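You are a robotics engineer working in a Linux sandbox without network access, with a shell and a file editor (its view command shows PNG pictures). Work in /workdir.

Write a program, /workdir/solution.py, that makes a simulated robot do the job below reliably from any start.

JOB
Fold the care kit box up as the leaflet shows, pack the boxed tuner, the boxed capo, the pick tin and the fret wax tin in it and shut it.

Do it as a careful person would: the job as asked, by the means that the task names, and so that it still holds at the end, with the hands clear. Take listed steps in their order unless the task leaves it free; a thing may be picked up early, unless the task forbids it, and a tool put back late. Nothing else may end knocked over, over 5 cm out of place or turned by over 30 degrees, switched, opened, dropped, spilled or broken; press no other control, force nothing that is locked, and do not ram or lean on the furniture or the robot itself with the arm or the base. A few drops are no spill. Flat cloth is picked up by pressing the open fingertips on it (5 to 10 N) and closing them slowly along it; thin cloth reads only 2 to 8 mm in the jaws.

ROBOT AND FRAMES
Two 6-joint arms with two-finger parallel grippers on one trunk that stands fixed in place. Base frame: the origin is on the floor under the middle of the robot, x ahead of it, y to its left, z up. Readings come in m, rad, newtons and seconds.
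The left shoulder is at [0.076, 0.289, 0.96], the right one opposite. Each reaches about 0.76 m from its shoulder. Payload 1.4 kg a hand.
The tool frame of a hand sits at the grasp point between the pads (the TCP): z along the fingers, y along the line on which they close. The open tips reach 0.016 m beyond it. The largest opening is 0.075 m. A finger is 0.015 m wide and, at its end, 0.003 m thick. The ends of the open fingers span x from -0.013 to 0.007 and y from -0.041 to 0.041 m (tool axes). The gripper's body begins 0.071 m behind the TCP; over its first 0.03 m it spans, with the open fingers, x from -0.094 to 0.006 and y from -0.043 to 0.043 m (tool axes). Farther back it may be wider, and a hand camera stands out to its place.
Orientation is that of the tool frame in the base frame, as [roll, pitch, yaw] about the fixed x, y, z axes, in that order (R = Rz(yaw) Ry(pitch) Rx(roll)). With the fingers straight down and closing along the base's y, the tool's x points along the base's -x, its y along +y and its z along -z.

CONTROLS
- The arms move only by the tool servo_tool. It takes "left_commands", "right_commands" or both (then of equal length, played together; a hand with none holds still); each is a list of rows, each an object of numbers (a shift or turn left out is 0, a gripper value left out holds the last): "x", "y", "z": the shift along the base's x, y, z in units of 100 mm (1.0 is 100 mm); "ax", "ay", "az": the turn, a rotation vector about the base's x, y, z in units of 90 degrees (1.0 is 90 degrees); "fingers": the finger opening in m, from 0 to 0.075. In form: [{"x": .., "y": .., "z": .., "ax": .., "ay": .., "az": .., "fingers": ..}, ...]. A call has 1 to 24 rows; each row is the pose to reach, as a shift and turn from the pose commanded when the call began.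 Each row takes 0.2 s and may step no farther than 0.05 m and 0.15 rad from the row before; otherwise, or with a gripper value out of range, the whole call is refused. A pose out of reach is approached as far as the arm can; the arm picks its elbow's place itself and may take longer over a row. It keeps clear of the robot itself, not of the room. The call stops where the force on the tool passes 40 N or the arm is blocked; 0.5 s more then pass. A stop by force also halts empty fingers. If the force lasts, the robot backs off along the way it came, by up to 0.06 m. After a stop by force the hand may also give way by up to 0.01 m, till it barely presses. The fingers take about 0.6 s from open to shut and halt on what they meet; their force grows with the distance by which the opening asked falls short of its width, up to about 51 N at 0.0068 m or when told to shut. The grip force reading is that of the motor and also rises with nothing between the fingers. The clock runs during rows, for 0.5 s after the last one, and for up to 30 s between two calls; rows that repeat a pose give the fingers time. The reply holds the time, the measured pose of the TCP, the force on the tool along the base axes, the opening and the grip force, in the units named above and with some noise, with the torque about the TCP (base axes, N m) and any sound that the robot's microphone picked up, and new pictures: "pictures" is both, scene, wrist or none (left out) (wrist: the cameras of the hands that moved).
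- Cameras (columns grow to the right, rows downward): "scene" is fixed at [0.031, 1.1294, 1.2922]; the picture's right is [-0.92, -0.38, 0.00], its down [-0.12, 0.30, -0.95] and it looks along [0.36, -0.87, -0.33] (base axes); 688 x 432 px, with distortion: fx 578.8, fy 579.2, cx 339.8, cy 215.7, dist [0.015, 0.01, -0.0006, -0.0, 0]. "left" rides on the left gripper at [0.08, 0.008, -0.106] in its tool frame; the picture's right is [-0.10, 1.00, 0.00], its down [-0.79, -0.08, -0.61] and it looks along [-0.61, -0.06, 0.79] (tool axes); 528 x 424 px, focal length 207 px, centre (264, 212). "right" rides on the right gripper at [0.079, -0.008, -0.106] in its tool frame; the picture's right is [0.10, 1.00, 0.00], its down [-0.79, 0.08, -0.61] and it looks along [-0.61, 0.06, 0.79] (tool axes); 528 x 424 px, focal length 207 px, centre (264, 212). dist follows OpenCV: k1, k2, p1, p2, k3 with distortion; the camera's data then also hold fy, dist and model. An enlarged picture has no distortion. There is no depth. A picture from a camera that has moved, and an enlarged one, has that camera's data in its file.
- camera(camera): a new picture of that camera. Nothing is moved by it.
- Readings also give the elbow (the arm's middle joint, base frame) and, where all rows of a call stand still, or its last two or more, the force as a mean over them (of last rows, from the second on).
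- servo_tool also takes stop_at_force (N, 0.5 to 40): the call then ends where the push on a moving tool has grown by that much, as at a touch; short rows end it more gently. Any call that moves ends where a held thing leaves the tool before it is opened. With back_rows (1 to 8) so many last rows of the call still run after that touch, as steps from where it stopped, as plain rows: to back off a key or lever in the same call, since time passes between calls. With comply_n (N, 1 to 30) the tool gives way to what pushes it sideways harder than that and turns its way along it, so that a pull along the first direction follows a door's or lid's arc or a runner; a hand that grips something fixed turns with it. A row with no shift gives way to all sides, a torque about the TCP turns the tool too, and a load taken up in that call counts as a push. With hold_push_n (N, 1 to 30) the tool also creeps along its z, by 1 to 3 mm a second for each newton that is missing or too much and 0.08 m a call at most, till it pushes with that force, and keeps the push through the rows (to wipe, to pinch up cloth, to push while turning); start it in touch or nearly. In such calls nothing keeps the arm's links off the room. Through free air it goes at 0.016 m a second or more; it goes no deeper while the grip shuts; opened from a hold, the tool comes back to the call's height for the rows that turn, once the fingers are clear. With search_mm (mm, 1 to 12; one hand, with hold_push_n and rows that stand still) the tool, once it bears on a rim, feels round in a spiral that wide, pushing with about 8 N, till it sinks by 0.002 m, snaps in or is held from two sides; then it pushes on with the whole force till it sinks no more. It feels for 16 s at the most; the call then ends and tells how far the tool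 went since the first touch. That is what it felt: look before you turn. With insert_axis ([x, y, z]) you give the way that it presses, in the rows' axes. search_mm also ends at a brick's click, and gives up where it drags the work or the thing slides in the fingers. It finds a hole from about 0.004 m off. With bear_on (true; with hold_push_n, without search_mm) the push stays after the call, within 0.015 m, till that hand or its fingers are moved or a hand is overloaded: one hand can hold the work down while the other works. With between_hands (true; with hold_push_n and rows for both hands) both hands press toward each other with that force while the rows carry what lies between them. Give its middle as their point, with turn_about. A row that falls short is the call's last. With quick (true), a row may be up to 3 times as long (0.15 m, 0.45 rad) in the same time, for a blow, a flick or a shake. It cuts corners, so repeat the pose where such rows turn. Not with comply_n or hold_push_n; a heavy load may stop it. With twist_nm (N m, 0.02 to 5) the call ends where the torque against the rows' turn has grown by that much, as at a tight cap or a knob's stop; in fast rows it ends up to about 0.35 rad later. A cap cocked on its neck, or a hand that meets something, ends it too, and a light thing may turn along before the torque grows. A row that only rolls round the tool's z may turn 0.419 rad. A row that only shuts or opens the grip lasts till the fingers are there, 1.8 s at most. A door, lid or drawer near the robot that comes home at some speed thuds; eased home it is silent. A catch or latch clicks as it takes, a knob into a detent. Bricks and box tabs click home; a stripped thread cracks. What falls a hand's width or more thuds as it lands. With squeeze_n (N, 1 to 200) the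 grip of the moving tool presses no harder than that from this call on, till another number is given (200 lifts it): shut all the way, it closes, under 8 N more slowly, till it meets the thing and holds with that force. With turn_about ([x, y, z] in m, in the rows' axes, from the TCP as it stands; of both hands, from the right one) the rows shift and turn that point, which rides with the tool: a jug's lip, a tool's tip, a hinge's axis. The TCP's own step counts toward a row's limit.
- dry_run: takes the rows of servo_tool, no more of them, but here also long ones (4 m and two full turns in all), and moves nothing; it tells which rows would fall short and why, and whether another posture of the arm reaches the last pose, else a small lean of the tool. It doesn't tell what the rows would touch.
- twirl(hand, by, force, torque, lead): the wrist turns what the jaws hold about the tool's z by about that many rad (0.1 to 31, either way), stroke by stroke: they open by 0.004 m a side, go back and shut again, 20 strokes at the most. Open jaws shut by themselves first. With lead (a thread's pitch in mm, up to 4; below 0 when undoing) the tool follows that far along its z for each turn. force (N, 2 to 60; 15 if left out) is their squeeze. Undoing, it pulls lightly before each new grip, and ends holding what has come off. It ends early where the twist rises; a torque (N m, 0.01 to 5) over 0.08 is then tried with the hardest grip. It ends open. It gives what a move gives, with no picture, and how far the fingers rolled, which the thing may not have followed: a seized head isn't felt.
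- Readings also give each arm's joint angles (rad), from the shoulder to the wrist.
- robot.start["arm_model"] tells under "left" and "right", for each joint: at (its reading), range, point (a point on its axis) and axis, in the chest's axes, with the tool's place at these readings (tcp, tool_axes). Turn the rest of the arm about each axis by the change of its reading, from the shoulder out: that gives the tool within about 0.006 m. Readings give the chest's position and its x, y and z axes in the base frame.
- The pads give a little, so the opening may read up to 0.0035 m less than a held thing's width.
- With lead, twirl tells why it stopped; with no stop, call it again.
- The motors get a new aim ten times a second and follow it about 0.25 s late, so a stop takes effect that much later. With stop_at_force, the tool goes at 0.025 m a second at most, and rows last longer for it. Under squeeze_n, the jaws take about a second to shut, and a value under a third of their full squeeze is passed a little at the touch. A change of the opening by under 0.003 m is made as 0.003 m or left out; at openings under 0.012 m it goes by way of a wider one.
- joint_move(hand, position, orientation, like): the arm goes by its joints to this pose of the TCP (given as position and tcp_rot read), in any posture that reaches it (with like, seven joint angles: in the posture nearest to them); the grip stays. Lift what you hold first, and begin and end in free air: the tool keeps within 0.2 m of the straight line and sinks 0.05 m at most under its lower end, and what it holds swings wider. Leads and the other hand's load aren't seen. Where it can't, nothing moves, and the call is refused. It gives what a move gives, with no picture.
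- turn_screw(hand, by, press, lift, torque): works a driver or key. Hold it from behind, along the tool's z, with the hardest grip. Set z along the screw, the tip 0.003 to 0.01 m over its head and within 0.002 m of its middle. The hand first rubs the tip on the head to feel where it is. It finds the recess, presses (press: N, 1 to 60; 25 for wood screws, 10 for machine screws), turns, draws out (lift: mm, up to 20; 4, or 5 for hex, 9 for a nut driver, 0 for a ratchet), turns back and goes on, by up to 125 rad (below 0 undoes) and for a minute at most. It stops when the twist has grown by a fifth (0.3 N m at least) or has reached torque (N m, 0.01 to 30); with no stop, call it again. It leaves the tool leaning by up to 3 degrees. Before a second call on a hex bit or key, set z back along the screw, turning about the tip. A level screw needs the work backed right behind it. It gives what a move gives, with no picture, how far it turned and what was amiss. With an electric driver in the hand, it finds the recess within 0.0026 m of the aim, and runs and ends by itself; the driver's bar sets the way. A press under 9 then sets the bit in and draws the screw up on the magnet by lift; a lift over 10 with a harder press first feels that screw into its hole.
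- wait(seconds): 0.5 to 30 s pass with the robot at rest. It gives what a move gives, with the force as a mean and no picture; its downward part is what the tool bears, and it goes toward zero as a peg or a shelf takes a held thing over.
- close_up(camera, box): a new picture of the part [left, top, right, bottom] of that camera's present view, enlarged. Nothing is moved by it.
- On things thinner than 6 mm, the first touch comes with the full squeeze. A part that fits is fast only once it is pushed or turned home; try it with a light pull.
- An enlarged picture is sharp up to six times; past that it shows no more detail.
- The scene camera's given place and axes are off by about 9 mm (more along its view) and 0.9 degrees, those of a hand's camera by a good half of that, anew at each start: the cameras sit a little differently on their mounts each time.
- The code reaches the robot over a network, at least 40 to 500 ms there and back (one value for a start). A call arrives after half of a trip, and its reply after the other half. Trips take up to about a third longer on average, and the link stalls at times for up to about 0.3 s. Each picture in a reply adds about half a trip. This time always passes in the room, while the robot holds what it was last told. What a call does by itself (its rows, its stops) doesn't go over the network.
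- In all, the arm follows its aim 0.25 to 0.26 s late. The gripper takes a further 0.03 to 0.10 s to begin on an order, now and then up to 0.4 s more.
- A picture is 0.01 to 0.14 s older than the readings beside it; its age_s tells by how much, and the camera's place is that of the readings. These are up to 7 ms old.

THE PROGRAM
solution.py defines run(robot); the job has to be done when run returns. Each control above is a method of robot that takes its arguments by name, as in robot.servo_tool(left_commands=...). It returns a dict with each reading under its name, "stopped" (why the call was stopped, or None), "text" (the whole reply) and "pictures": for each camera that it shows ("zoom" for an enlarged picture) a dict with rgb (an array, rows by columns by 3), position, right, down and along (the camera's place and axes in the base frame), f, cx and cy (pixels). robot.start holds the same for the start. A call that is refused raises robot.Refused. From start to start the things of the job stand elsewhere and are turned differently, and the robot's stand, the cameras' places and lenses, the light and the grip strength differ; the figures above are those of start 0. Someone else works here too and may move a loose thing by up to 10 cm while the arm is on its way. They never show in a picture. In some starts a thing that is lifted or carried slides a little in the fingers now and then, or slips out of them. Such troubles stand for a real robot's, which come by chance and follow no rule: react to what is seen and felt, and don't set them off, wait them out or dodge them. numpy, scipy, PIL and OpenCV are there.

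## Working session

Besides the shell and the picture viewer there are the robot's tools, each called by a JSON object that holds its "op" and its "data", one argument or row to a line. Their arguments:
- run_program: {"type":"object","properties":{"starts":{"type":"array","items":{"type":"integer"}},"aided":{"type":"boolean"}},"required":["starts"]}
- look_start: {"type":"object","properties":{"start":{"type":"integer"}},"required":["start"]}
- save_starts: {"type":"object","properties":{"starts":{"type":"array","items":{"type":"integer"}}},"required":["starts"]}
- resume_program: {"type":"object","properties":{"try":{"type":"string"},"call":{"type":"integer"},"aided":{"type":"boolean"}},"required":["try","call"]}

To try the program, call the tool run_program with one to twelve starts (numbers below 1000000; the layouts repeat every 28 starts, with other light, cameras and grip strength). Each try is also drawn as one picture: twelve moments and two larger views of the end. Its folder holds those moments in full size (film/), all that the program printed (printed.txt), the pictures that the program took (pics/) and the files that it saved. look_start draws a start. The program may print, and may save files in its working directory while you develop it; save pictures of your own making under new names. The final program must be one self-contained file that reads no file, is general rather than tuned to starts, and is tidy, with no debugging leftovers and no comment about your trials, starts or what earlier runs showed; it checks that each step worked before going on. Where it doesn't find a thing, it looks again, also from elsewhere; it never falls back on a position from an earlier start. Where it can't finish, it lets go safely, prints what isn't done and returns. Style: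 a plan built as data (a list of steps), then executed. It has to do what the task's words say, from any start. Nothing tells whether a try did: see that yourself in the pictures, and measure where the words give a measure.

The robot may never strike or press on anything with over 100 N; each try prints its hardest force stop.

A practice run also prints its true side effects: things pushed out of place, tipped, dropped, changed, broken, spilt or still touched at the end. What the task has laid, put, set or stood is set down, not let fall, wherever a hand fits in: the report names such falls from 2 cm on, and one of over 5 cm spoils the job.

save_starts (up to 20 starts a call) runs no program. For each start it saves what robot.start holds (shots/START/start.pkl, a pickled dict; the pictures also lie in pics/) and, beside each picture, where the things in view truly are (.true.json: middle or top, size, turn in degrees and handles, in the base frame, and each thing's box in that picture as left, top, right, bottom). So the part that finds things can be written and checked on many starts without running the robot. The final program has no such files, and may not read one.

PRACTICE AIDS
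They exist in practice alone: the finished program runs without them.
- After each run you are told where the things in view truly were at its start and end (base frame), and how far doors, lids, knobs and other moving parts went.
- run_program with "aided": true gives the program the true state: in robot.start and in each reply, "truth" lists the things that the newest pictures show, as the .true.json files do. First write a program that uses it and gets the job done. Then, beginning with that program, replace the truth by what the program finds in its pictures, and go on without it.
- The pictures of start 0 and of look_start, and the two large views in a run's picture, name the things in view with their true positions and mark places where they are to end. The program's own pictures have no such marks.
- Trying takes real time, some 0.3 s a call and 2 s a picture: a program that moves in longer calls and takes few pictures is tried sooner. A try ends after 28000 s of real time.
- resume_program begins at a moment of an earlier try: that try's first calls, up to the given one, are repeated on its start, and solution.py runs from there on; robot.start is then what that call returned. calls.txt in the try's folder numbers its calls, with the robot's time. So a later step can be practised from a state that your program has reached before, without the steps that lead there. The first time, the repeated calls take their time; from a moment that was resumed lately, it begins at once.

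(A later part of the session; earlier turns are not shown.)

```bash
cd /workdir; ls; ls dev src runs | head -120; wc -l src/*.py dev/f_fold.py dev/dbg.py dev/fake.py; cat mk
```

```text
cal.pkl
dev
log.jsonl
mk
mont.py
pics
runs
shots
show.py
solution.py
src
start0
dev:
cal1.py
cal2.py
cal3.py
dbg.py
e1.py
e10.py
e11.py
e12.py
e13.py
e2.py
e20.py
e21.py
e22.py
e23.py
e24.py
e25.py
e26.py
e27.py
e28.py
e29.py
e3.py
e30.py
e4.py
e5.py
e6.py
e7.py
e8.py
e9.py
f_fold.py
fake.py
geo.py
geo2.py
kin.py
lib0.py
lib1.py
mock.py
off.py
vis0.py

runs:
002_start4
003_start7
004_start8
005_start8
006_start8
007_start7
008_start8
009_start8
010_start8
011_start8
012_start7
013_start7
014_start7
015_start7
016_start7
017_start7
018_start7
019_start7
020_start7
021_start7
022_start8
023_start1
023_start10
023_start7
024_start10
025_start10
026_start10
027_start10
028_start10
029_start10
030_start10
031_start10
032_start10
033_start10
034_start10
035_start10
036_start10
037_start10
038_start10
039_start10
040_start10
041_start10
042_start10
043_start10
044_start10
045_start10
046_start10
047_start10
048_start10
049_start10
050_start10
051_start10

src:
a_math.py
b_card.py
c_see.py
d_rig.py
e_job.py
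   88 src/a_math.py
   42 src/b_card.py
  144 src/c_see.py
  118 src/d_rig.py
   40 src/e_job.py
  235 dev/f_fold.py
   43 dev/dbg.py
   36 dev/fake.py
  746 total
#!/bin/bash
# mk eN [try mark]: build solution.py; with try and mark, the program's state at that mark is put in
cd /workdir; cat src/*.py dev/dbg.py dev/f_fold.py dev/$1.py > solution.py
if [ -n "$2" ]; then python3 - $2 $3 >> solution.py <<'P'
import sys,glob,pickle,base64
f=glob.glob(f'runs/{sys.argv[1]}*/mark_{sys.argv[2]}.pkl')[0]; b=open(f,'rb').read()
sys.stderr.write(f"resume {f.split('/')[1]} call {pickle.loads(b)['n']}\n")
print('RESUME=',repr(base64.b64encode(b).decode()))
P
fi
```

```bash
cd /workdir; cat src/a_math.py src/b_card.py src/c_see.py
```

```text
"""Folds the care kit box, packs the four goods in it and shuts it."""
import heapq
import cv2
import numpy as np
from scipy.spatial.distance import cdist
from scipy.spatial.transform import Rotation,Slerp
SIDE={'left':1,'right':-1}
OTHER={'left':'right','right':'left'}
X,Y,Z=np.eye(3)
DOWN=np.diag([-1.,1.,-1.])
BOARD_Z=0.753
HALF=0.0015
TIP=0.016
OPEN=0.075
class Trouble(Exception):
    """A step could not be done."""
def vec(*a): return np.array(a,float)
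def unit(v): return v/np.linalg.norm(v)
def rot(v):
    """Rotation matrix of a rotation vector."""
    x,y,z=v; a=(x*x+y*y+z*z)**0.5
    if a<1e-12: return np.eye(3)
    K=np.array([[0,-z,y],[z,0,-x],[-y,x,0]])/a
    return np.eye(3)+np.sin(a)*K+(1-np.cos(a))*K@K
def turn(axis,degrees): return rot(np.asarray(axis)*np.radians(degrees))
def rotvec(R): return Rotation.from_matrix(R).as_rotvec()
def hand_axes(yaw,lean_x=0,lean_y=0):
    """Fingers down, yawed about the vertical, the wrist leaning so many degrees toward +x and +y."""
    return rot(np.radians([-lean_y,lean_x,0]))@turn(Z,yaw)@DOWN
def solve(residuals,x,sigma,scale,prior=0,rounds=3):
    """Robust Gauss-Newton fit with a Gaussian prior; gives the parameters, residuals and standard deviations."""
    for _ in range(rounds):
        r=residuals(x); J=np.array([(residuals(x+d)-r)*1e3 for d in np.diag(sigma)*1e-3]).T
        w=1/(1+(r/scale)**2)**2/scale**2; H=J.T@(J*w[:,None])+np.eye(len(x))
        x=x-sigma*np.linalg.solve(H,J.T@(w*r)+(x-prior)/sigma)
    return x,residuals(x),np.sqrt(np.diag(np.linalg.inv(H)))*sigma
JOINT_LOW=vec(-2.583,-1.535,0.035,-1.535,0.035,-2.059)
JOINT_HIGH=vec(3.019,2.059,3.054,1.535,3.106,2.059)
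WRIST=vec(-0.044,0,-0.1663)
STIFF=vec(300,345,350,25,14,14)
GIVE=vec(0.28,0.46,0.24,0.18,0.05,0.23)
FLEX=vec(0.001,0.0012,0.0016,0.0125,0.022,0.01)
DEAD=np.radians([0.15,0.35,0.35,0.45,0.45,0.5])
def inverse(h,p,R):
    """Joint angles for a tool pose, and how far they stay from the arm's limits."""
    s=SIDE[h]; W=p+R@WRIST-vec(0.06,0.3*s,0.96); a=np.arctan2(W[1],W[0]); M=rot(-a*Z)@R@DOWN
    tilt=-np.arcsin(np.clip(M[1,2],-1,1)); pitch=np.arctan2(M[0,2],M[2,2]); roll=np.arctan2(M[1,0],M[1,1])
    u=np.hypot(W[0],W[1])-0.02+0.074*np.sin(pitch); v=W[2]+0.074*np.cos(pitch)
    upper,fore=0.264,np.hypot(0.245,0.06); d=np.hypot(u,v)
    bend=np.arccos(np.clip((d*d-upper**2-fore**2)/(2*upper*fore),-1,1))
    shoulder=np.arctan2(u,v)-np.arctan2(fore*np.sin(bend),upper+fore*np.cos(bend)); elbow=bend+np.arctan2(0.06,0.245)
    q=vec(-s*a,shoulder,elbow,pitch-shoulder-elbow+np.pi,np.pi/2+s*tilt,s*roll)
    return q,min(np.min(q-JOINT_LOW),np.min(JOINT_HIGH-q),(upper+fore-d)*10)
def chain(h,q):
    """Tool pose, and the joints' axes and places, at these joint angles."""
    s=SIDE[h]; A=rot(-s*q[0]*Z); foot=vec(0.06,0.3*s,0.96); shoulder=foot+A[:,0]*0.02
    elbow=shoulder+A@rot(q[1]*Y)[:,2]*0.264; knuckle=elbow+A@rot((q[1]+q[2]-np.pi/2)*Y)@[0.245,0,0.06]
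    B=A@rot((q[1]+q[2]+q[3]-np.pi)*Y); wrist=knuckle-B[:,2]*0.074
    C=B@rot(s*(q[4]-np.pi/2)*X); R=C@rot(s*q[5]*Z)@DOWN
    return wrist-R@WRIST,R,np.array([-s*Z,A[:,1],A[:,1],A[:,1],s*B[:,0],s*C[:,2]]),np.array([foot,shoulder,elbow,knuckle,wrist,wrist])
def torques(h,q,force,at):
    """Joint torques of a force at a point given in tool axes."""
    p,R,axes,joints=chain(h,q)
    return np.sum(axes*np.cross(p+R@at-joints,force),1)
def weight_torques(h,q):
    """Joint torques of the arm's own weight."""
    p,R,axes,j=chain(h,q); out=np.zeros(6)
    for last,mass,at in((2,1.4,(j[1]+j[2])/2),(3,1.0,(j[2]+j[3])/2),(3,0.45,j[3]),(4,0.4,j[4]),(6,0.8,p+R@[-0.03,0,-0.1])):
        out[:last]+=np.sum(axes*np.cross(at-j,-9.81*mass*Z),1)[:last]
    return out
class Arm:
    """How an arm's true pose differs from its readings: joint offsets, a shift, and its camera's mount and lens."""
    SIGMA=np.r_[0.01,0.012,0.012,0.05,0.03,0.045,0.014,0.005,0.005,[0.004]*3,[0.007]*3,0.005]
    PRIOR=np.r_[0,-0.017,0,0.02,0,0,0.008,np.zeros(8),0.004]
    def __init__(self,h): self.h=h; self.x=self.PRIOR.copy()
    def bent(self,q,command):
        """Joint angles with the give under the arm's weight and under the load that the servo error tells."""
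        e=q-command
        return q+FLEX*weight_torques(self.h,q)+GIVE*(e-np.clip(e,-DEAD,DEAD))
    def pose(self,bent,x=None):
        x=self.x if x is None else x
        p,R=chain(self.h,bent+x[:6])[:2]
        return p+x[6:9],R
    def aim(self,p,R,force,at):
        """Joint readings at which the tool truly stands at p, R, and the commands for it to exert the force there."""
        q,margin=inverse(self.h,p-self.x[6:9],R); lead=torques(self.h,q,force,at)/STIFF
        q=q-self.x[:6]-FLEX*weight_torques(self.h,q)+GIVE*lead
        return q,q+lead,margin
def both_sides(points): return list(points)+[(-x,y) for x,y in reversed(points)]
class Panel:
    """A flat part of the blank; its outline is in the axes of the unfolded blank."""
    def __init__(self,parent,crease,outward,outline):
        self.parent=parent; self.outline=np.c_[np.array(outline)/1000,np.zeros(len(outline))]
        self.crease=vec(*crease,0)/1000; self.outward=vec(*outward,0); self.axis=np.cross(self.outward,Z)
        points,normals=[],[]
        for a,b in zip(self.outline,np.roll(self.outline,-1,0)):
            n=int(np.linalg.norm(b-a)/0.005)
            points+=[a+(b-a)*(i+0.5)/n for i in range(n)]; normals+=[unit(np.cross(b-a,Z))]*n
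        self.points,self.normals=np.array(points),np.array(normals)
def make_panels():
    """The blank in mm: x across it, y toward the front wall, origin in the middle of the base."""
    P={'base':Panel(None,(0,0),(0,1),both_sides([(86.5,-76.6),(86.5,76.5)])),
       'W':Panel('base',(0,76.5),(0,1),both_sides([(86.8,76.5),(86.8,124.6)])),
       'T':Panel('W',(0,124.6),(0,1),both_sides([(83,124.6),(83,131.6)])),
       'I':Panel('T',(0,131.6),(0,1),both_sides([(81.7,131.6),(81.7,177),(64,177),(62,180),(31,180),(29,177)])),
       'B':Panel('base',(0,-76.6),(0,-1),both_sides([(86.5,-124.6),(86.5,-76.6)])),
       'L':Panel('B',(0,-124.6),(0,-1),both_sides([(83,-268),(83,-124.6)])),
       'LF':Panel('L',(0,-267.8),(0,-1),both_sides([(65.5,-307.8),(77.5,-267.8)]))}
    wing=[(82,-261.5),(122,-246),(122,-174.5),(113.6,-158.3),(106.3,-146.3),(98,-137.7),(90,-132.7),(82,-131.3)]
    for n,s in(('F',1),('N',-1)):
        def mirrored(points,s=s): return [(s*x,y) for x,y in points][::s]
        P[n]=Panel('base',(s*86.5,0),(s,0),mirrored([(86.5,-73.6),(134.4,-73.6),(134.4,73.6),(86.5,73.6)]))
        P[n+'F']=Panel(n,(0,73.2),(0,1),mirrored([(89.5,73.2),(132.5,73.2),(132.5,113.5),(122,133.1),(89.5,133.1)]))
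        P[n+'B']=Panel(n,(0,-73.2),(0,-1),mirrored([(89.5,-129.3),(122.5,-129.3),(132.5,-109),(132.5,-73.2),(89.5,-73.2)]))
        P[n+'W']=Panel('L',(s*82,0),(s,0),mirrored(wing))
    return P
PANELS=make_panels()
def panel_frames(R,t,angles):
    """For every panel, the rotation and shift from the unfolded blank's axes into the room."""
    frames={'base':(R,t)}
    for name,panel in PANELS.items():
        if panel.parent:
            R,t=frames[panel.parent]; fold=turn(panel.axis,angles.get(name,0))
            frames[name]=(R@fold,t+R@(panel.crease-fold@panel.crease))
    return frames
def placed(frames,names,points):
    out=np.empty_like(points)
    for name in set(names):
        k=names==name; out[k]=points[k]@frames[name][0].T+frames[name][1]
    return out
class Camera:
    def __init__(self,R,t,f,centre): self.R,self.t,self.f,self.centre=R,t,f,centre
    def moved(self,x): return Camera(rot(x[3:6])@self.R,self.t+x[:3],self.f,self.centre)
    def carried(self,p,R): return Camera(R@self.R,p+R@self.t,self.f,self.centre)
    def local(self,points): return (points-self.t)@self.R
    def pixels(self,points):
        q=self.local(points)
        return q[...,:2]/np.maximum(q[...,2:],1e-3)*self.f+self.centre
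    def on_level(self,uv,z):
        """Where the rays through these pixels meet the level z."""
        uv=(np.asarray(uv,float)-self.centre)/self.f; d=np.concatenate([uv,np.ones_like(uv[...,:1])],-1)@self.R.T
        return self.t+d*(z-self.t[2])/np.minimum(d[...,2:],-1e-3)
    def fill(self,image,polygon,value):
        """Draws a flat polygon, cut off just before the lens."""
        q=self.local(polygon); near=0.02; kept=[]
        for a,b in zip(q,np.roll(q,-1,0)):
            if a[2]>=near: kept.append(a)
            if (a[2]>=near)!=(b[2]>=near): kept.append(a+(b-a)*(near-a[2])/(b[2]-a[2]))
        if len(kept)>2:
            q=np.array(kept)
            cv2.fillPoly(image,[np.round((q[:,:2]/q[:,2:]*self.f+self.centre)*8).astype(np.int32)],value,shift=3)
    def fill_hull(self,image,points):
        points=points[self.local(points)[:,2]>0.01]
        if len(points)>2: cv2.fillConvexPoly(image,cv2.convexHull(np.round(np.clip(self.pixels(points),-4000,4000)).astype(np.int32)),1)
def corners(xs,ys,zs): return np.array([[x,y,z] for x in xs for y in ys for z in zs])
def hand_solids(opening):
    """Convex solids, in tool axes, that together cover a gripper."""
    sections=[(0,-0.011,0.003),(0.028,-0.033,0.008),(0.055,-0.06,0.018),(0.072,-0.093,0.022)]
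    solids=[corners((-0.093,0.005),(-0.045,0.045),(-0.058,-0.088)),corners((-0.075,-0.013),(-0.03,0.03),(-0.088,-0.2))]
    for s in(1,-1):
        rings=[corners((back,0.005),(s*opening/2,s*(opening/2+thick)),[TIP-up]) for up,back,thick in sections]
        solids+=[np.r_[rings[0],rings[1]],np.concatenate(rings[1:])]
    return solids
def sample(image,uv):
    uv=uv.astype(np.float32)
    return cv2.remap(image,uv[...,0],uv[...,1],cv2.INTER_LINEAR,borderMode=cv2.BORDER_REPLICATE)
def find_edges(feature,hidden,uv,normals,reach):
    """The pixels along the normals at which the feature falls most, and the sizes of these falls."""
    steps=np.arange(-reach-2,reach+3); grid=uv[:,None]+steps[None,:,None]*normals[:,None]
    profile=sample(feature,grid); fall=(profile[:,:-2]-profile[:,2:])*(sample(hidden,grid)[:,1:-1]==0)
    k=np.argmax(fall[:,1:-1]*(1-0.4*(steps[2:-2]/reach)**2),1)+1; i=np.arange(len(k))
    a,b,c=fall[i,k-1],fall[i,k],fall[i,k+1]
    offset=steps[k+1]+np.clip(0.5*(a-c)/np.minimum(a-2*b+c,-1e-6),-1,1)
    return uv+offset[:,None]*normals,b
class View:
    """A hand camera's picture with the arm's state at that moment."""
    def __init__(self,arm,picture,read,bent,opening,other):
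        self.arm,self.bent,self.opening,self.other=arm,bent,opening,other
        self.rgb=np.asarray(picture['rgb']); self.shape=self.rgb.shape[:2]; p,R=read
        axes=np.array([picture['right'],picture['down'],picture['along']]).T
        self.mount=Camera(R.T@axes,R.T@(picture['position']-p),picture['f'],vec(picture['cx'],picture['cy'])-0.5)
        self.smooth=cv2.GaussianBlur(self.rgb.astype(np.float32),(0,0),0.7)
        self.warmth=np.log((self.smooth[...,0]+15)/(self.smooth[...,2]+15))
        self.light=np.log(self.smooth.sum(2)+60)
    def on_tool(self,x=None):
        x=self.arm.x if x is None else x
        camera=self.mount.moved(x[9:15]); camera.f*=1+x[15]
        return camera
    def camera(self,x=None): return self.on_tool(x).carried(*self.arm.pose(self.bent,x))
    def hidden(self,grow=4):
        """Mask of what the two hands cover."""
        own=np.zeros(self.shape,np.uint8); far=own.copy(); p,R,opening=self.other
        for solid in hand_solids(self.opening): self.on_tool().fill_hull(own,solid)
        for solid in hand_solids(opening)+[corners((-0.02,0.1),(-0.02,0.02),(-0.1,-0.13))]: self.camera().fill_hull(far,p+solid@R.T)
        return cv2.dilate(own,None,iterations=grow)|cv2.dilate(far,None,iterations=grow+4)
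    def finger_edges(self):
        """Points on the outlines of the open fingers' ends: in tool axes, where they show, and their normals."""
        camera=self.on_tool(); up=np.arange(0.002,0.026,0.002); n=len(up); half=self.opening/2; found=[]
        shifts=np.stack(np.meshgrid(*[np.arange(-26,27)]*2),-1).reshape(-1,1,2)
        for s in(1,-1):
            outer=np.c_[np.full(n,0.005),s*(half+0.0032+0.18*up),TIP-up]; inner=np.c_[-0.01-0.7*up,np.full(n,s*(half+0.0011)),TIP-up]
            points=np.r_[outer,inner,[[0.005,s*(half+0.0012),TIP]]]; uv=camera.pixels(points)
            a,b=unit(uv[n-1]-uv[0]),unit(uv[2*n-1]-uv[n])
            normals=np.array([[s*a[1],-s*a[0]]]*n+[[-s*b[1],s*b[0]]]*n+[[0,-1]])
            score=np.clip(sample(self.light,uv+shifts+2*normals)-sample(self.light,uv+shifts-2*normals),-0.5,0.5)
            uv=uv+shifts[np.argmax(score.mean(1)+0.15*score[:,-1])]
            seen,size=find_edges(-self.light,np.zeros(self.shape,np.uint8),uv,normals,3); ok=size>0.15
            found.append((points[ok],seen[ok],normals[ok]))
        return [np.concatenate(part) for part in zip(*found)]
def card_outline(camera,frames,hidden):
    """Points of the card's edges that show against the background: panel names, unfolded points, pixel normals."""
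    card=np.zeros(hidden.shape,np.uint8); size=np.array(hidden.shape[::-1]); names,points,normals=[],[],[]
    for name,(R,t) in frames.items(): camera.fill(card,PANELS[name].outline@R.T+t,1)
    for name,(R,t) in frames.items():
        panel=PANELS[name]; flat=panel.points+Z*HALF*np.sign((camera.t-t)@R[:,2]); room=flat@R.T+t; uv=camera.pixels(room)
        along=camera.pixels(room+np.cross(Z,panel.normals)@R.T*0.001)-uv; n=along[:,::-1]*[1,-1]
        n*=np.sign(np.sum(n*(camera.pixels(room+panel.normals@R.T*0.001)-uv),1))[:,None]/(np.linalg.norm(n,axis=1)[:,None]+1e-9)
        def at(image,d,uv=uv,n=n): return image[tuple(np.clip(np.round(uv+d*n).astype(int),0,size-1).T[::-1])]
        ok=(camera.local(room)[:,2]>0.04)&(uv>5).all(1)&(uv<size-6).all(1)
        ok&=(at(card,3)==0)&(at(card,6)==0)&(at(card,-3)==1)&(at(hidden,0)==0)
        names+=[name]*ok.sum(); points.append(flat[ok]); normals.append(n[ok])
    return np.array(names),np.concatenate(points),np.concatenate(normals)
def match_outline(view,camera,frames,hidden,reach):
    """The card's outline points with the picture's edges nearest to them, and how many were sought."""
    names,points,normals=card_outline(camera,frames,hidden)
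    if not len(names): return names,points,normals,normals,0
    seen,size=find_edges(view.warmth,hidden,camera.pixels(placed(frames,names,points)),normals,reach); ok=size>0.06
    return names[ok],points[ok],seen[ok],normals[ok],len(ok)
def misses(camera,points,seen,normals): return np.sum((camera.pixels(points)-seen)*normals,1)
def search_blank(view):
    """Coarse place and yaw of the flat blank anywhere on the table, with a score."""
    cell=0.004; camera=view.camera(); xs,ys=np.arange(0.05,0.85,cell),np.arange(-0.75,0.75,cell)
    grid=np.stack(np.meshgrid(xs,ys,[BOARD_Z],indexing='ij'),-1)[:,:,0]; uv=camera.pixels(grid)
    known=((uv>0).all(2)&(uv<np.array(view.shape[::-1])-1).all(2)&(sample(view.hidden(14),uv)==0)).astype(np.float32)
    top=sample(view.warmth,uv)*known
    local=cv2.GaussianBlur(top,(0,0),5)/(cv2.GaussianBlur(known,(0,0),5)+1e-6)
    contrast=np.clip(top-local,-0.12,0.12)*known; best=(-1,)
    for yaw in range(-30,31,3):
        shape=np.zeros((181,181),np.uint8)
        for panel in PANELS.values():
            cv2.fillPoly(shape,[np.round((panel.outline@turn(Z,yaw).T)[:,1::-1]/cell+90).astype(np.int32)],1)
        shape=cv2.morphologyEx(shape,cv2.MORPH_CLOSE,None).astype(np.float32); kernel=shape-cv2.GaussianBlur(shape,(0,0),5)
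        score=cv2.filter2D(contrast,-1,kernel/np.abs(kernel).sum(),borderType=cv2.BORDER_CONSTANT)
        i,j=np.unravel_index(np.argmax(score),score.shape)
        best=max(best,(score[i,j],xs[i],ys[j],yaw))
    return best
def align(view,frames,span):
    """Fits the camera's pose to the card from an aim up to span degrees off; gives the matched edge points or None."""
    start=view.camera(); hidden=view.hidden(10); names,points,normals=card_outline(start,frames,hidden)
    if len(names)<25: return None
    room=placed(frames,names,points); soft=cv2.GaussianBlur(view.warmth,(0,0),2.5); steps=np.arange(-span,span+1)
    def score(x):
        uv=start.moved(x).pixels(room)[None]
        return np.clip(sample(soft,uv-5*normals)-sample(soft,uv+5*normals),-0.3,0.3).mean()
    x=max((np.r_[0,0,0,start.R@np.radians(w)] for w in corners(steps,steps,steps[::2]*0.7)),key=score)
    for reach in(14,10,7,5,3,3):
        names,points,seen,normals,sought=match_outline(view,start.moved(x),frames,hidden,reach)
        if len(names)<20: return None
        room=placed(frames,names,points)
        x,r,_=solve(lambda y:misses(start.moved(y),room,seen,normals),x,np.r_[[0.015]*3,[0.07]*3],reach/3)
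    ok=np.abs(r)<1.2
    return (points[ok],seen[ok],normals[ok]) if ok.sum()>max(20,0.55*sought) else None
def calibrate(arms,shots,place):
    """Fits both arms' errors and the flat blank's place (x, y, yaw) to all the shots (view, card edges, finger edges)."""
    def residuals(x):
        R,t=turn(Z,x[34]),vec(x[32],x[33],BOARD_Z+HALF); out=[]
        for view,(points,seen,normals),fingers in shots:
            own=x[:16] if view.arm.h=='left' else x[16:32]
            out+=[misses(view.camera(own),points@R.T+t,seen,normals)*0.4,misses(view.on_tool(own),*fingers)]
        return np.concatenate(out)
    x=np.r_[arms['left'].x,arms['right'].x,place]; prior=np.r_[Arm.PRIOR,Arm.PRIOR,place]
    for scale in(30,8,2,1): x,r,_=solve(residuals,x,np.r_[Arm.SIGMA,Arm.SIGMA,0.05,0.05,10],scale,prior,2)
    arms['left'].x,arms['right'].x=x[:16],x[16:32]
    return x[32:],float(np.median(np.abs(r)))
```

```bash
cd /workdir; cat src/d_rig.py src/e_job.py dev/dbg.py dev/fake.py
```

```text
class Goal:
    """A true tool pose with an opening, and a force that the tool is to exert at a point in its own axes."""
    def __init__(self,p,R,opening,force=(0,0,0),at=(0,0,TIP)):
        self.p,self.R,self.opening,self.force,self.at=np.array(p,float),R,opening,np.array(force,float),np.array(at,float)
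    def but(self,**changes): return Goal(**{**vars(self),**changes})
    def shifted(self,d): return self.but(p=self.p+d)
    def toward(self,o,u):
        def mix(a,b): return a+(b-a)*u
        return Goal(mix(self.p,o.p),rot(rotvec(o.R@self.R.T)*u)@self.R,o.opening,mix(self.force,o.force),mix(self.at,o.at))
    def gap(self,o): return np.linalg.norm(o.p-self.p)+0.001*np.linalg.norm(o.force-self.force),np.linalg.norm(rotvec(o.R@self.R.T))
def finger_end(R,opening,finger):
    """In tool axes, the lowest spot on the end of one finger (+1 or -1 along the tool's y, 0 for the middle)."""
    return vec(-0.002-0.006*np.tanh(R[2,0]*12),finger*opening/2,TIP)
def tip_goal(point,R,opening=0.0,finger=0,force=(0,0,0)):
    """The goal that puts a finger's end at a point."""
    at=finger_end(R,opening,finger)
    return Goal(point-R@at,R,opening,force,at)
class Rig:
    """Both arms, moved and read in true coordinates."""
    def __init__(self,robot):
        self.robot,self.reply=robot,robot.start; self.arms={h:Arm(h) for h in SIDE}
        self.command={h:self.read(h) for h in SIDE}; self.trim={h:np.zeros(6) for h in SIDE}
        self.goal={h:Goal(*self.pose(h),OPEN) for h in SIDE}
    def read(self,h): return np.array(self.reply[h+'_position']),Rotation.from_euler('xyz',self.reply[h+'_tcp_rot']).as_matrix()
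    def opening(self,h): return self.reply[h+'_opening']
    def grip(self,h): return self.reply[h+'_gripper_force']
    def bent(self,h): return self.arms[h].bent(inverse(h,*self.read(h))[0],inverse(h,*self.command[h])[0])
    def pose(self,h): return self.arms[h].pose(self.bent(h))
    def tip(self,h,finger=0):
        p,R=self.pose(h)
        return p+R@finger_end(R,self.opening(h),finger)
    def view(self,h):
        """The hand camera's picture of the last reply, or else a new one."""
        pictures=self.reply.get('pictures') or {}
        picture=pictures[h] if h in pictures else self.robot.camera(camera=h)['pictures'][h]
        return View(self.arms[h],picture,self.read(h),self.bent(h),self.opening(h),(*self.pose(OTHER[h]),self.opening(OTHER[h])))
    def row(self,h,goal,trim):
        _,command,margin=self.arms[h].aim(goal.p,goal.R,goal.force,goal.at)
        if margin<0: raise Trouble(f'the {h} hand cannot reach {goal.p.round(3)}')
        return (*chain(h,command+trim)[:2],goal.opening)
    def move(self,step=0.035,hold=1,look=False,squeeze=None,**paths):
        """Takes each named hand through its goal or list of goals; step is the way made in one row."""
        paths={h:[self.goal[h]]+(g if isinstance(g,list) else [g]) for h,g in paths.items()}; rows={h:[] for h in paths}
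        for i in range(1,max(map(len,paths.values()))):
            legs={h:(g[min(i-1,len(g)-1)],g[min(i,len(g)-1)]) for h,g in paths.items()}
            n=max(1,*(int(np.ceil(max(a.gap(b)[0]/step,a.gap(b)[1]/min(0.13,step*8)))) for a,b in legs.values()))
            for h,(a,b) in legs.items():
                for j in range(1,n+1):
                    self.trim[h]=self.trim[h]*max(0,1-a.gap(b)[0]/n/0.03)
                    rows[h].append(self.row(h,a.toward(b,j/n),self.trim[h]))
        for h in paths: self.goal[h]=paths[h][-1]
        return self.play(rows,hold,look,squeeze)
    def settle(self,*hands,look=False):
        """Takes out what the joints' friction has left of the way to the goals."""
        for h in hands:
            g=self.goal[h]; error=self.arms[h].aim(g.p,g.R,g.force,g.at)[0]-inverse(h,*self.read(h))[0]
            self.trim[h]=self.trim[h]+np.clip(error,-0.03,0.03)*0.8
        return self.play({h:[self.row(h,self.goal[h],self.trim[h])] for h in hands},1,look,None)
    def play(self,rows,hold,look,squeeze):
        """Sends rows of commanded poses, split where they step too far; tells whether they all ran."""
        last={h:(*self.command[h],None) for h in rows}; fine={h:[] for h in rows}
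        for poses in zip(*rows.values()):
            legs={h:(Goal(*last[h]),Goal(*pose)) for h,pose in zip(rows,poses)}
            n=max(1,*(int(np.ceil(max(a.gap(b)[0]/0.048,a.gap(b)[1]/0.145))) for a,b in legs.values()))
            for h,(a,b) in legs.items(): fine[h]+=[a.toward(b,(j+1)/n) for j in range(n)]
            last=dict(zip(rows,poses))
        for goals in fine.values(): goals+=[goals[-1]]*hold
        count=max(map(len,fine.values()))
        for first in range(0,count,24):
            call={'pictures':'wrist'} if look and first+24>=count else {}
            if squeeze: call['squeeze_n']=squeeze
            for h,goals in fine.items():
                p,R=self.command[h]
                call[h+'_commands']=[dict(zip(('x','y','z','ax','ay','az','fingers'),map(float,np.r_[(g.p-p)*10,rotvec(g.R@R.T)*2/np.pi,np.clip(g.opening,0,OPEN)]))) for g in goals[first:first+24]]
            self.reply=self.robot.servo_tool(**call)
            if self.reply['stopped'] or any('reach' in key for key in self.reply):
                for h in fine:
                    self.command[h]=self.read(h); self.trim[h]=np.zeros(6); self.goal[h]=Goal(*self.pose(h),self.goal[h].opening)
                raise Trouble(self.reply['stopped'] or 'an arm fell short of its path')
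            for h,goals in fine.items(): g=goals[first:first+24][-1]; self.command[h]=(g.p,g.R)
def finger_balls():
    """Balls (x, y beyond the pad, z, radius) that fill one finger."""
    balls=[]
    for up in np.arange(0.0015,0.07,0.007):
        back=np.interp(up,[0,0.02,0.055,0.07],[-0.011,-0.027,-0.06,-0.09]); r=np.interp(up,[0,0.028,0.065],[0.0015,0.0036,0.01])
        balls+=[(x,r,TIP-up,r) for x in np.linspace(back+r,0.005-r,int((0.005-back)/(0.006+r))+1)]
    return np.array(balls)
FINGER=finger_balls()
PALM=np.array([(x,y,-0.073,0.017) for x in(-0.08,-0.056,-0.032,-0.008) for y in(-0.03,0,0.03)]+[(-0.044,0,z,0.03) for z in(-0.1,-0.125,-0.15,-0.175)]+[(0.086,0,-0.115,0.026)]+[(x,0,-0.115,0.012) for x in(0,0.02,0.04,0.06)])
def arm_balls(h,goal):
    """Balls (place and radius) that fill an arm, the fingers' first, and how far the joints stay from their limits."""
    q,margin=inverse(h,goal.p,goal.R); _,_,axes,(_,shoulder,elbow,knuckle,wrist,_)=chain(h,q)
    hand=np.concatenate([FINGER*[1,s,1,1]+[0,s*goal.opening/2,0,0] for s in(1,-1)]+[PALM]); hand[:,:3]=hand[:,:3]@goal.R.T+goal.p
    motor=axes[4]*SIDE[h]; fore=elbow+rot(-axes[1]*0.74)@(knuckle-elbow)*0.28
    rods=((shoulder,elbow,0.04,8),(fore,knuckle,0.04,8),(knuckle-axes[3]*0.02,knuckle+axes[3]*0.02,0.034,2),(wrist+motor*0.035,wrist+motor*0.066,0.033,2),(knuckle,wrist+motor*0.035,0.027,3))
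    return np.concatenate([hand]+[np.c_[np.linspace(a,b,n),np.full(n,r)] for a,b,r,n in rods]),margin
def platform_gap(balls):
    beyond=np.maximum(np.c_[balls[:,0]-0.162,np.abs(balls[:,1])-0.43,np.abs(balls[:,2]-0.839)-0.029],0)
    return np.min(np.linalg.norm(beyond,axis=1)-balls[:,3])
def ball_gap(a,b): return np.min(cdist(a[:,:3],b[:,:3])-a[:,3:]-b[:,3])
def card_gap(balls,frames,skip=()):
    gaps=[1]
    for name,(R,t) in frames.items():
        if name not in skip:
            local=(balls[:,:3]-t)@R; outline=PANELS[name].outline
            gaps.append(np.min(np.linalg.norm(local-np.clip(local,outline.min(0),outline.max(0)),axis=1)-balls[:,3])-HALF)
    return min(gaps)
def clearance(h,goal):
    """How far a goal keeps from the arm's limits and from the robot's platform; it is usable above zero."""
    balls,margin=arm_balls(h,goal)
    return min(margin-0.1,platform_gap(balls)-0.03)
def within_reach(h,goal):
    """The nearest usable goal on the way from this one to the middle of the arm's range."""
    middle=vec(0.38,0.2*SIDE[h],goal.p[2])
    for u in np.linspace(0,1,21):
        g=goal.but(p=goal.p+(middle-goal.p)*u)
        if clearance(h,g)>0: return g
    return None
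class Job:
    def __init__(self,robot):
        self.rig=Rig(robot); self.R,self.t=np.eye(3),vec(0,0,BOARD_Z+HALF); self.angles={}
    def at(self,x,y,z=0):
        """A point given in mm from the middle of the box's floor."""
        return self.t+self.R@vec(x,y,z+1.5)/1000
    def axes(self,yaw,lean_x=0,lean_y=0): return self.R@hand_axes(yaw,lean_x,lean_y)
    def park_goal(self,h): return Goal((0.34,0.42*SIDE[h],0.95),DOWN,OPEN)
    def park(self,*hands):
        self.rig.move(**{h:[self.rig.goal[h].but(p=vec(*self.rig.goal[h].p[:2],max(self.rig.goal[h].p[2],0.86)),force=(0,0,0)),self.park_goal(h)] for h in hands},step=0.045,hold=0)
    def find_blank(self):
        rig=self.rig
        score,x,y,yaw=max(search_blank(rig.view(h)) for h in SIDE)
        self.R,self.t=turn(Z,yaw),vec(x,y,BOARD_Z+HALF); shots=[]
        for h,s in SIDE.items():
            self.park(OTHER[h])
            for dx,dy,z,yaw,lean_x,lean_y in((0,0.05,0.92,0,0,0),(-0.02,-0.03,0.85,40,-20,-15),(0,0.13,0.85,0,-10,30),(-0.09,0.05,0.84,-70,15,10),(0.08,0,0.84,-90,-28,0),(0,0,0.87,-100,-5,20)):
                goal=within_reach(h,Goal((x+dx,y-0.04+s*dy,z),hand_axes(s*yaw,lean_x,s*lean_y),OPEN))
                if goal is None: continue
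                rig.move(**{h:goal},step=0.045,hold=2,look=True); view=rig.view(h)
                edges=align(view,panel_frames(self.R,self.t,{}),8)
                if edges: shots.append((view,edges,view.finger_edges()))
        place,miss=calibrate(rig.arms,shots,vec(x,y,np.degrees(rotvec(self.R)[2])))
        self.R,self.t=turn(Z,place[2]),vec(*place[:2],BOARD_Z+HALF)
        for h in SIDE: rig.goal[h]=Goal(*rig.pose(h),OPEN)
        print('calibrated',len(shots),place,miss)
        self.park('right')
    def track(self,h,free=(),shift=0.006,reaches=(12,8,5,3,3)):
        """Corrects the box's place, and the angles of the free panels, by the hand's picture."""
        view=self.rig.view(h); camera=view.camera(); hidden=view.hidden(); yaw=rotvec(self.R)[2]
        def state(x): return rot((yaw+x[2])*Z),self.t+vec(x[0],x[1],0),{**self.angles,**{n:self.angles.get(n,0)+a for n,a in zip(free,x[9:])}}
        sigma=np.r_[shift,shift,shift*7,[0.001]*3,[0.005]*3,[15]*len(free)]; x=np.zeros(len(sigma))
        for reach in reaches:
            names,points,seen,normals,sought=match_outline(view,camera.moved(x[3:9]),panel_frames(*state(x)),hidden,reach)
            if len(names)<15: return 0
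            x,r,spread=solve(lambda y:misses(camera.moved(y[3:9]),placed(panel_frames(*state(y)),names,points),seen,normals),x,sigma,reach/3,rounds=2)
        self.R,self.t,self.angles=state(x)
        self.note(view,camera.moved(x[3:9]))
        return np.sum(np.abs(r)<1.2)/sought
    def note(self,view,camera): pass
import json,pickle,base64,sys
np.set_printoptions(precision=4,suppress=True,linewidth=200)
SHORT={'care kit box':'box','right front ear':'NF','left front ear':'FF','right back ear':'NB','left back ear':'FB','right side':'N','left side':'F','front wall':'W','wall top':'T','inner wall':'I','back wall':'B','lid':'L','lid flap':'LF','right lid wing':'NW','left lid wing':'FW'}
def truth(r): return {SHORT.get(t['name'][13:],SHORT.get(t['name'],t['name'])):t for t in r.get('truth',[])}
class Spy:
    def __init__(s,robot): s.r=robot; s.start=robot.start; s.Refused=robot.Refused; s.n=0; s.T=truth(robot.start); s.job=None
    def __getattr__(s,k):
        def call(**a):
            r=getattr(s.r,k)(**a); s.n+=1; s.T=truth(r) or s.T
            if s.job and 'clock' in r: open('log.jsonl','a').write(json.dumps({'n':s.n,**{k:v for k,v in r.items() if k not in('pictures','text','truth')}})+'\n')
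            for key in r:
                if key not in s.start and key not in('stopped','text','pictures','truth') and not any(w in key for w in('joints allow','mean force','taken','stop')): print('  >>',key,str(r[key])[:150])
            return r
        return call
class Dbg(Job):
    def __init__(s,robot):
        s.spy=Spy(robot); Job.__init__(s,s.spy); s.spy.job=s; s.stage=None
        if 'RESUME' in globals():
            d=pickle.loads(base64.b64decode(RESUME)); s.spy.n=d['n']; s.stage=d['name']; vars(s).update(d['job']); s.rig.command=d['command']; s.rig.trim=d['trim']
            for h in SIDE: s.rig.arms[h].x=d['x'][h]; s.rig.goal[h]=Goal(**d['goal'][h])
    def mark(s,name):
        d=dict(name=name,n=s.spy.n,job={k:v for k,v in vars(s).items() if k not in('spy','rig','stage')},command=s.rig.command,trim=s.rig.trim,x={h:s.rig.arms[h].x for h in SIDE},goal={h:vars(s.rig.goal[h]) for h in SIDE})
        pickle.dump(d,open(f'mark_{name}.pkl','wb'))
    def local(s,p): return ((p-s.t)@s.R*1000-[0,0,1.5]).round(1)
    def say(s,tag,h=None,names='',finger=0):
        T=s.spy.T; o=f'{s.spy.n} {tag}:'
        if h: r=s.rig.reply; o+=f" tip{s.local(s.rig.tip(h,finger))} F{np.round(r[h+'_contact_force']).astype(int)} o{r[h+'_opening']*1000:.0f} g{r[h+'_gripper_force']:.0f}"
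        o+=' '+' '.join(f"{n}={T[n]['now']:.0f}" if n in T else f'{n}=?' for n in names.split())
        if 'box' in T: b=T['box']; o+=f" box({b['centre'][0]*1000:.0f},{b['centre'][1]*1000:.0f},{b['yaw']%360-180:.0f}"+(f" tilt {b['tilt']})" if b['tilt'] else ')')
        print(o)
    def cheat(s):
        T=s.spy.T
        for n in PANELS:
            if n in T: s.angles[n]=T[n]['now']
    def keep(s,h,tag=''):
        pickle.dump(dict(h=h,tag=tag,reply={k:v for k,v in s.rig.reply.items()},command=s.rig.command,x={k:a.x for k,a in s.rig.arms.items()},R=s.R,t=s.t,angles=dict(s.angles),goal=vars(s.rig.goal[h])),open(f'keep_{s.spy.n:03d}.pkl','wb'))
    def scene(s): s.spy.camera(camera='scene')
    def note(s,view,camera):
        im=view.rgb[...,::-1].copy()
        for n,(R,t) in panel_frames(s.R,s.t,s.angles).items():
            P=(PANELS[n].points+Z*HALF*np.sign((camera.t-t)@R[:,2]))@R.T+t
            for u in camera.pixels(P[camera.local(P)[:,2]>0.03]): cv2.circle(im,tuple(np.clip(np.round(u),-9,9999).astype(int).tolist()),0,(255,0,255),-1)
        cv2.imwrite(f'fit_{s.spy.n:03d}_{view.arm.h[0]}.png',im)
"""Kinematic stand-in for planning checks: exec this after the solution's text."""
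import time,io,contextlib
class FakeRobot:
    class Refused(Exception): pass
    def __init__(s):
        s.pose={h:(vec(0.34,0.42*SIDE[h],0.95),DOWN) for h in SIDE}; s.o={h:OPEN for h in SIDE}; s.start=s.reply(); s.rows=0; s.log=[]
    def reply(s):
        r={'stopped':None,'text':'','pictures':{}}
        for h,(p,R) in s.pose.items(): r.update({h+'_position':p,h+'_tcp_rot':Rotation.from_matrix(R).as_euler('xyz'),h+'_opening':s.o[h],h+'_gripper_force':0,h+'_contact_force':[0,0,0]})
        return r
    def servo_tool(s,**a):
        start=dict(s.pose); n=max(len(a.get(h+'_commands',[])) for h in SIDE)
        for i in range(n):
            for h in SIDE:
                if h+'_commands' in a:
                    r=a[h+'_commands'][i]; p,R=start[h]
                    s.pose[h]=(p+vec(r['x'],r['y'],r['z'])/10,rot(vec(r['ax'],r['ay'],r['az'])*np.pi/2)@R); s.o[h]=r['fingers']
            s.log.append({h:Goal(*s.pose[h],s.o[h]) for h in SIDE}); s.rows+=1
        return s.reply()
    def wait(s,**a): return s.reply()
    def camera(s,**a): return s.reply()
def fake(cls,x,y,yaw,**angles):
    globals().pop('RESUME',None)
    class F(cls):
        def track(s,*a,**k): return 1
        def cheat(s): pass
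        def say(s,*a,**k): pass
        def mark(s,*a): pass
    j=F(FakeRobot()); j.R,j.t=turn(Z,yaw),vec(x,y,BOARD_Z+HALF); j.angles=angles
    return j
def worst(j):
    g=[1,1]
    for row in j.spy.r.log:
        a,b=(arm_balls(h,row[h])[0] for h in SIDE); g=[min(g[0],ball_gap(a,b)),min(g[1],platform_gap(a),platform_gap(b))]
    j.spy.r.log=[]
    return np.round(np.array(g)*1000)
```

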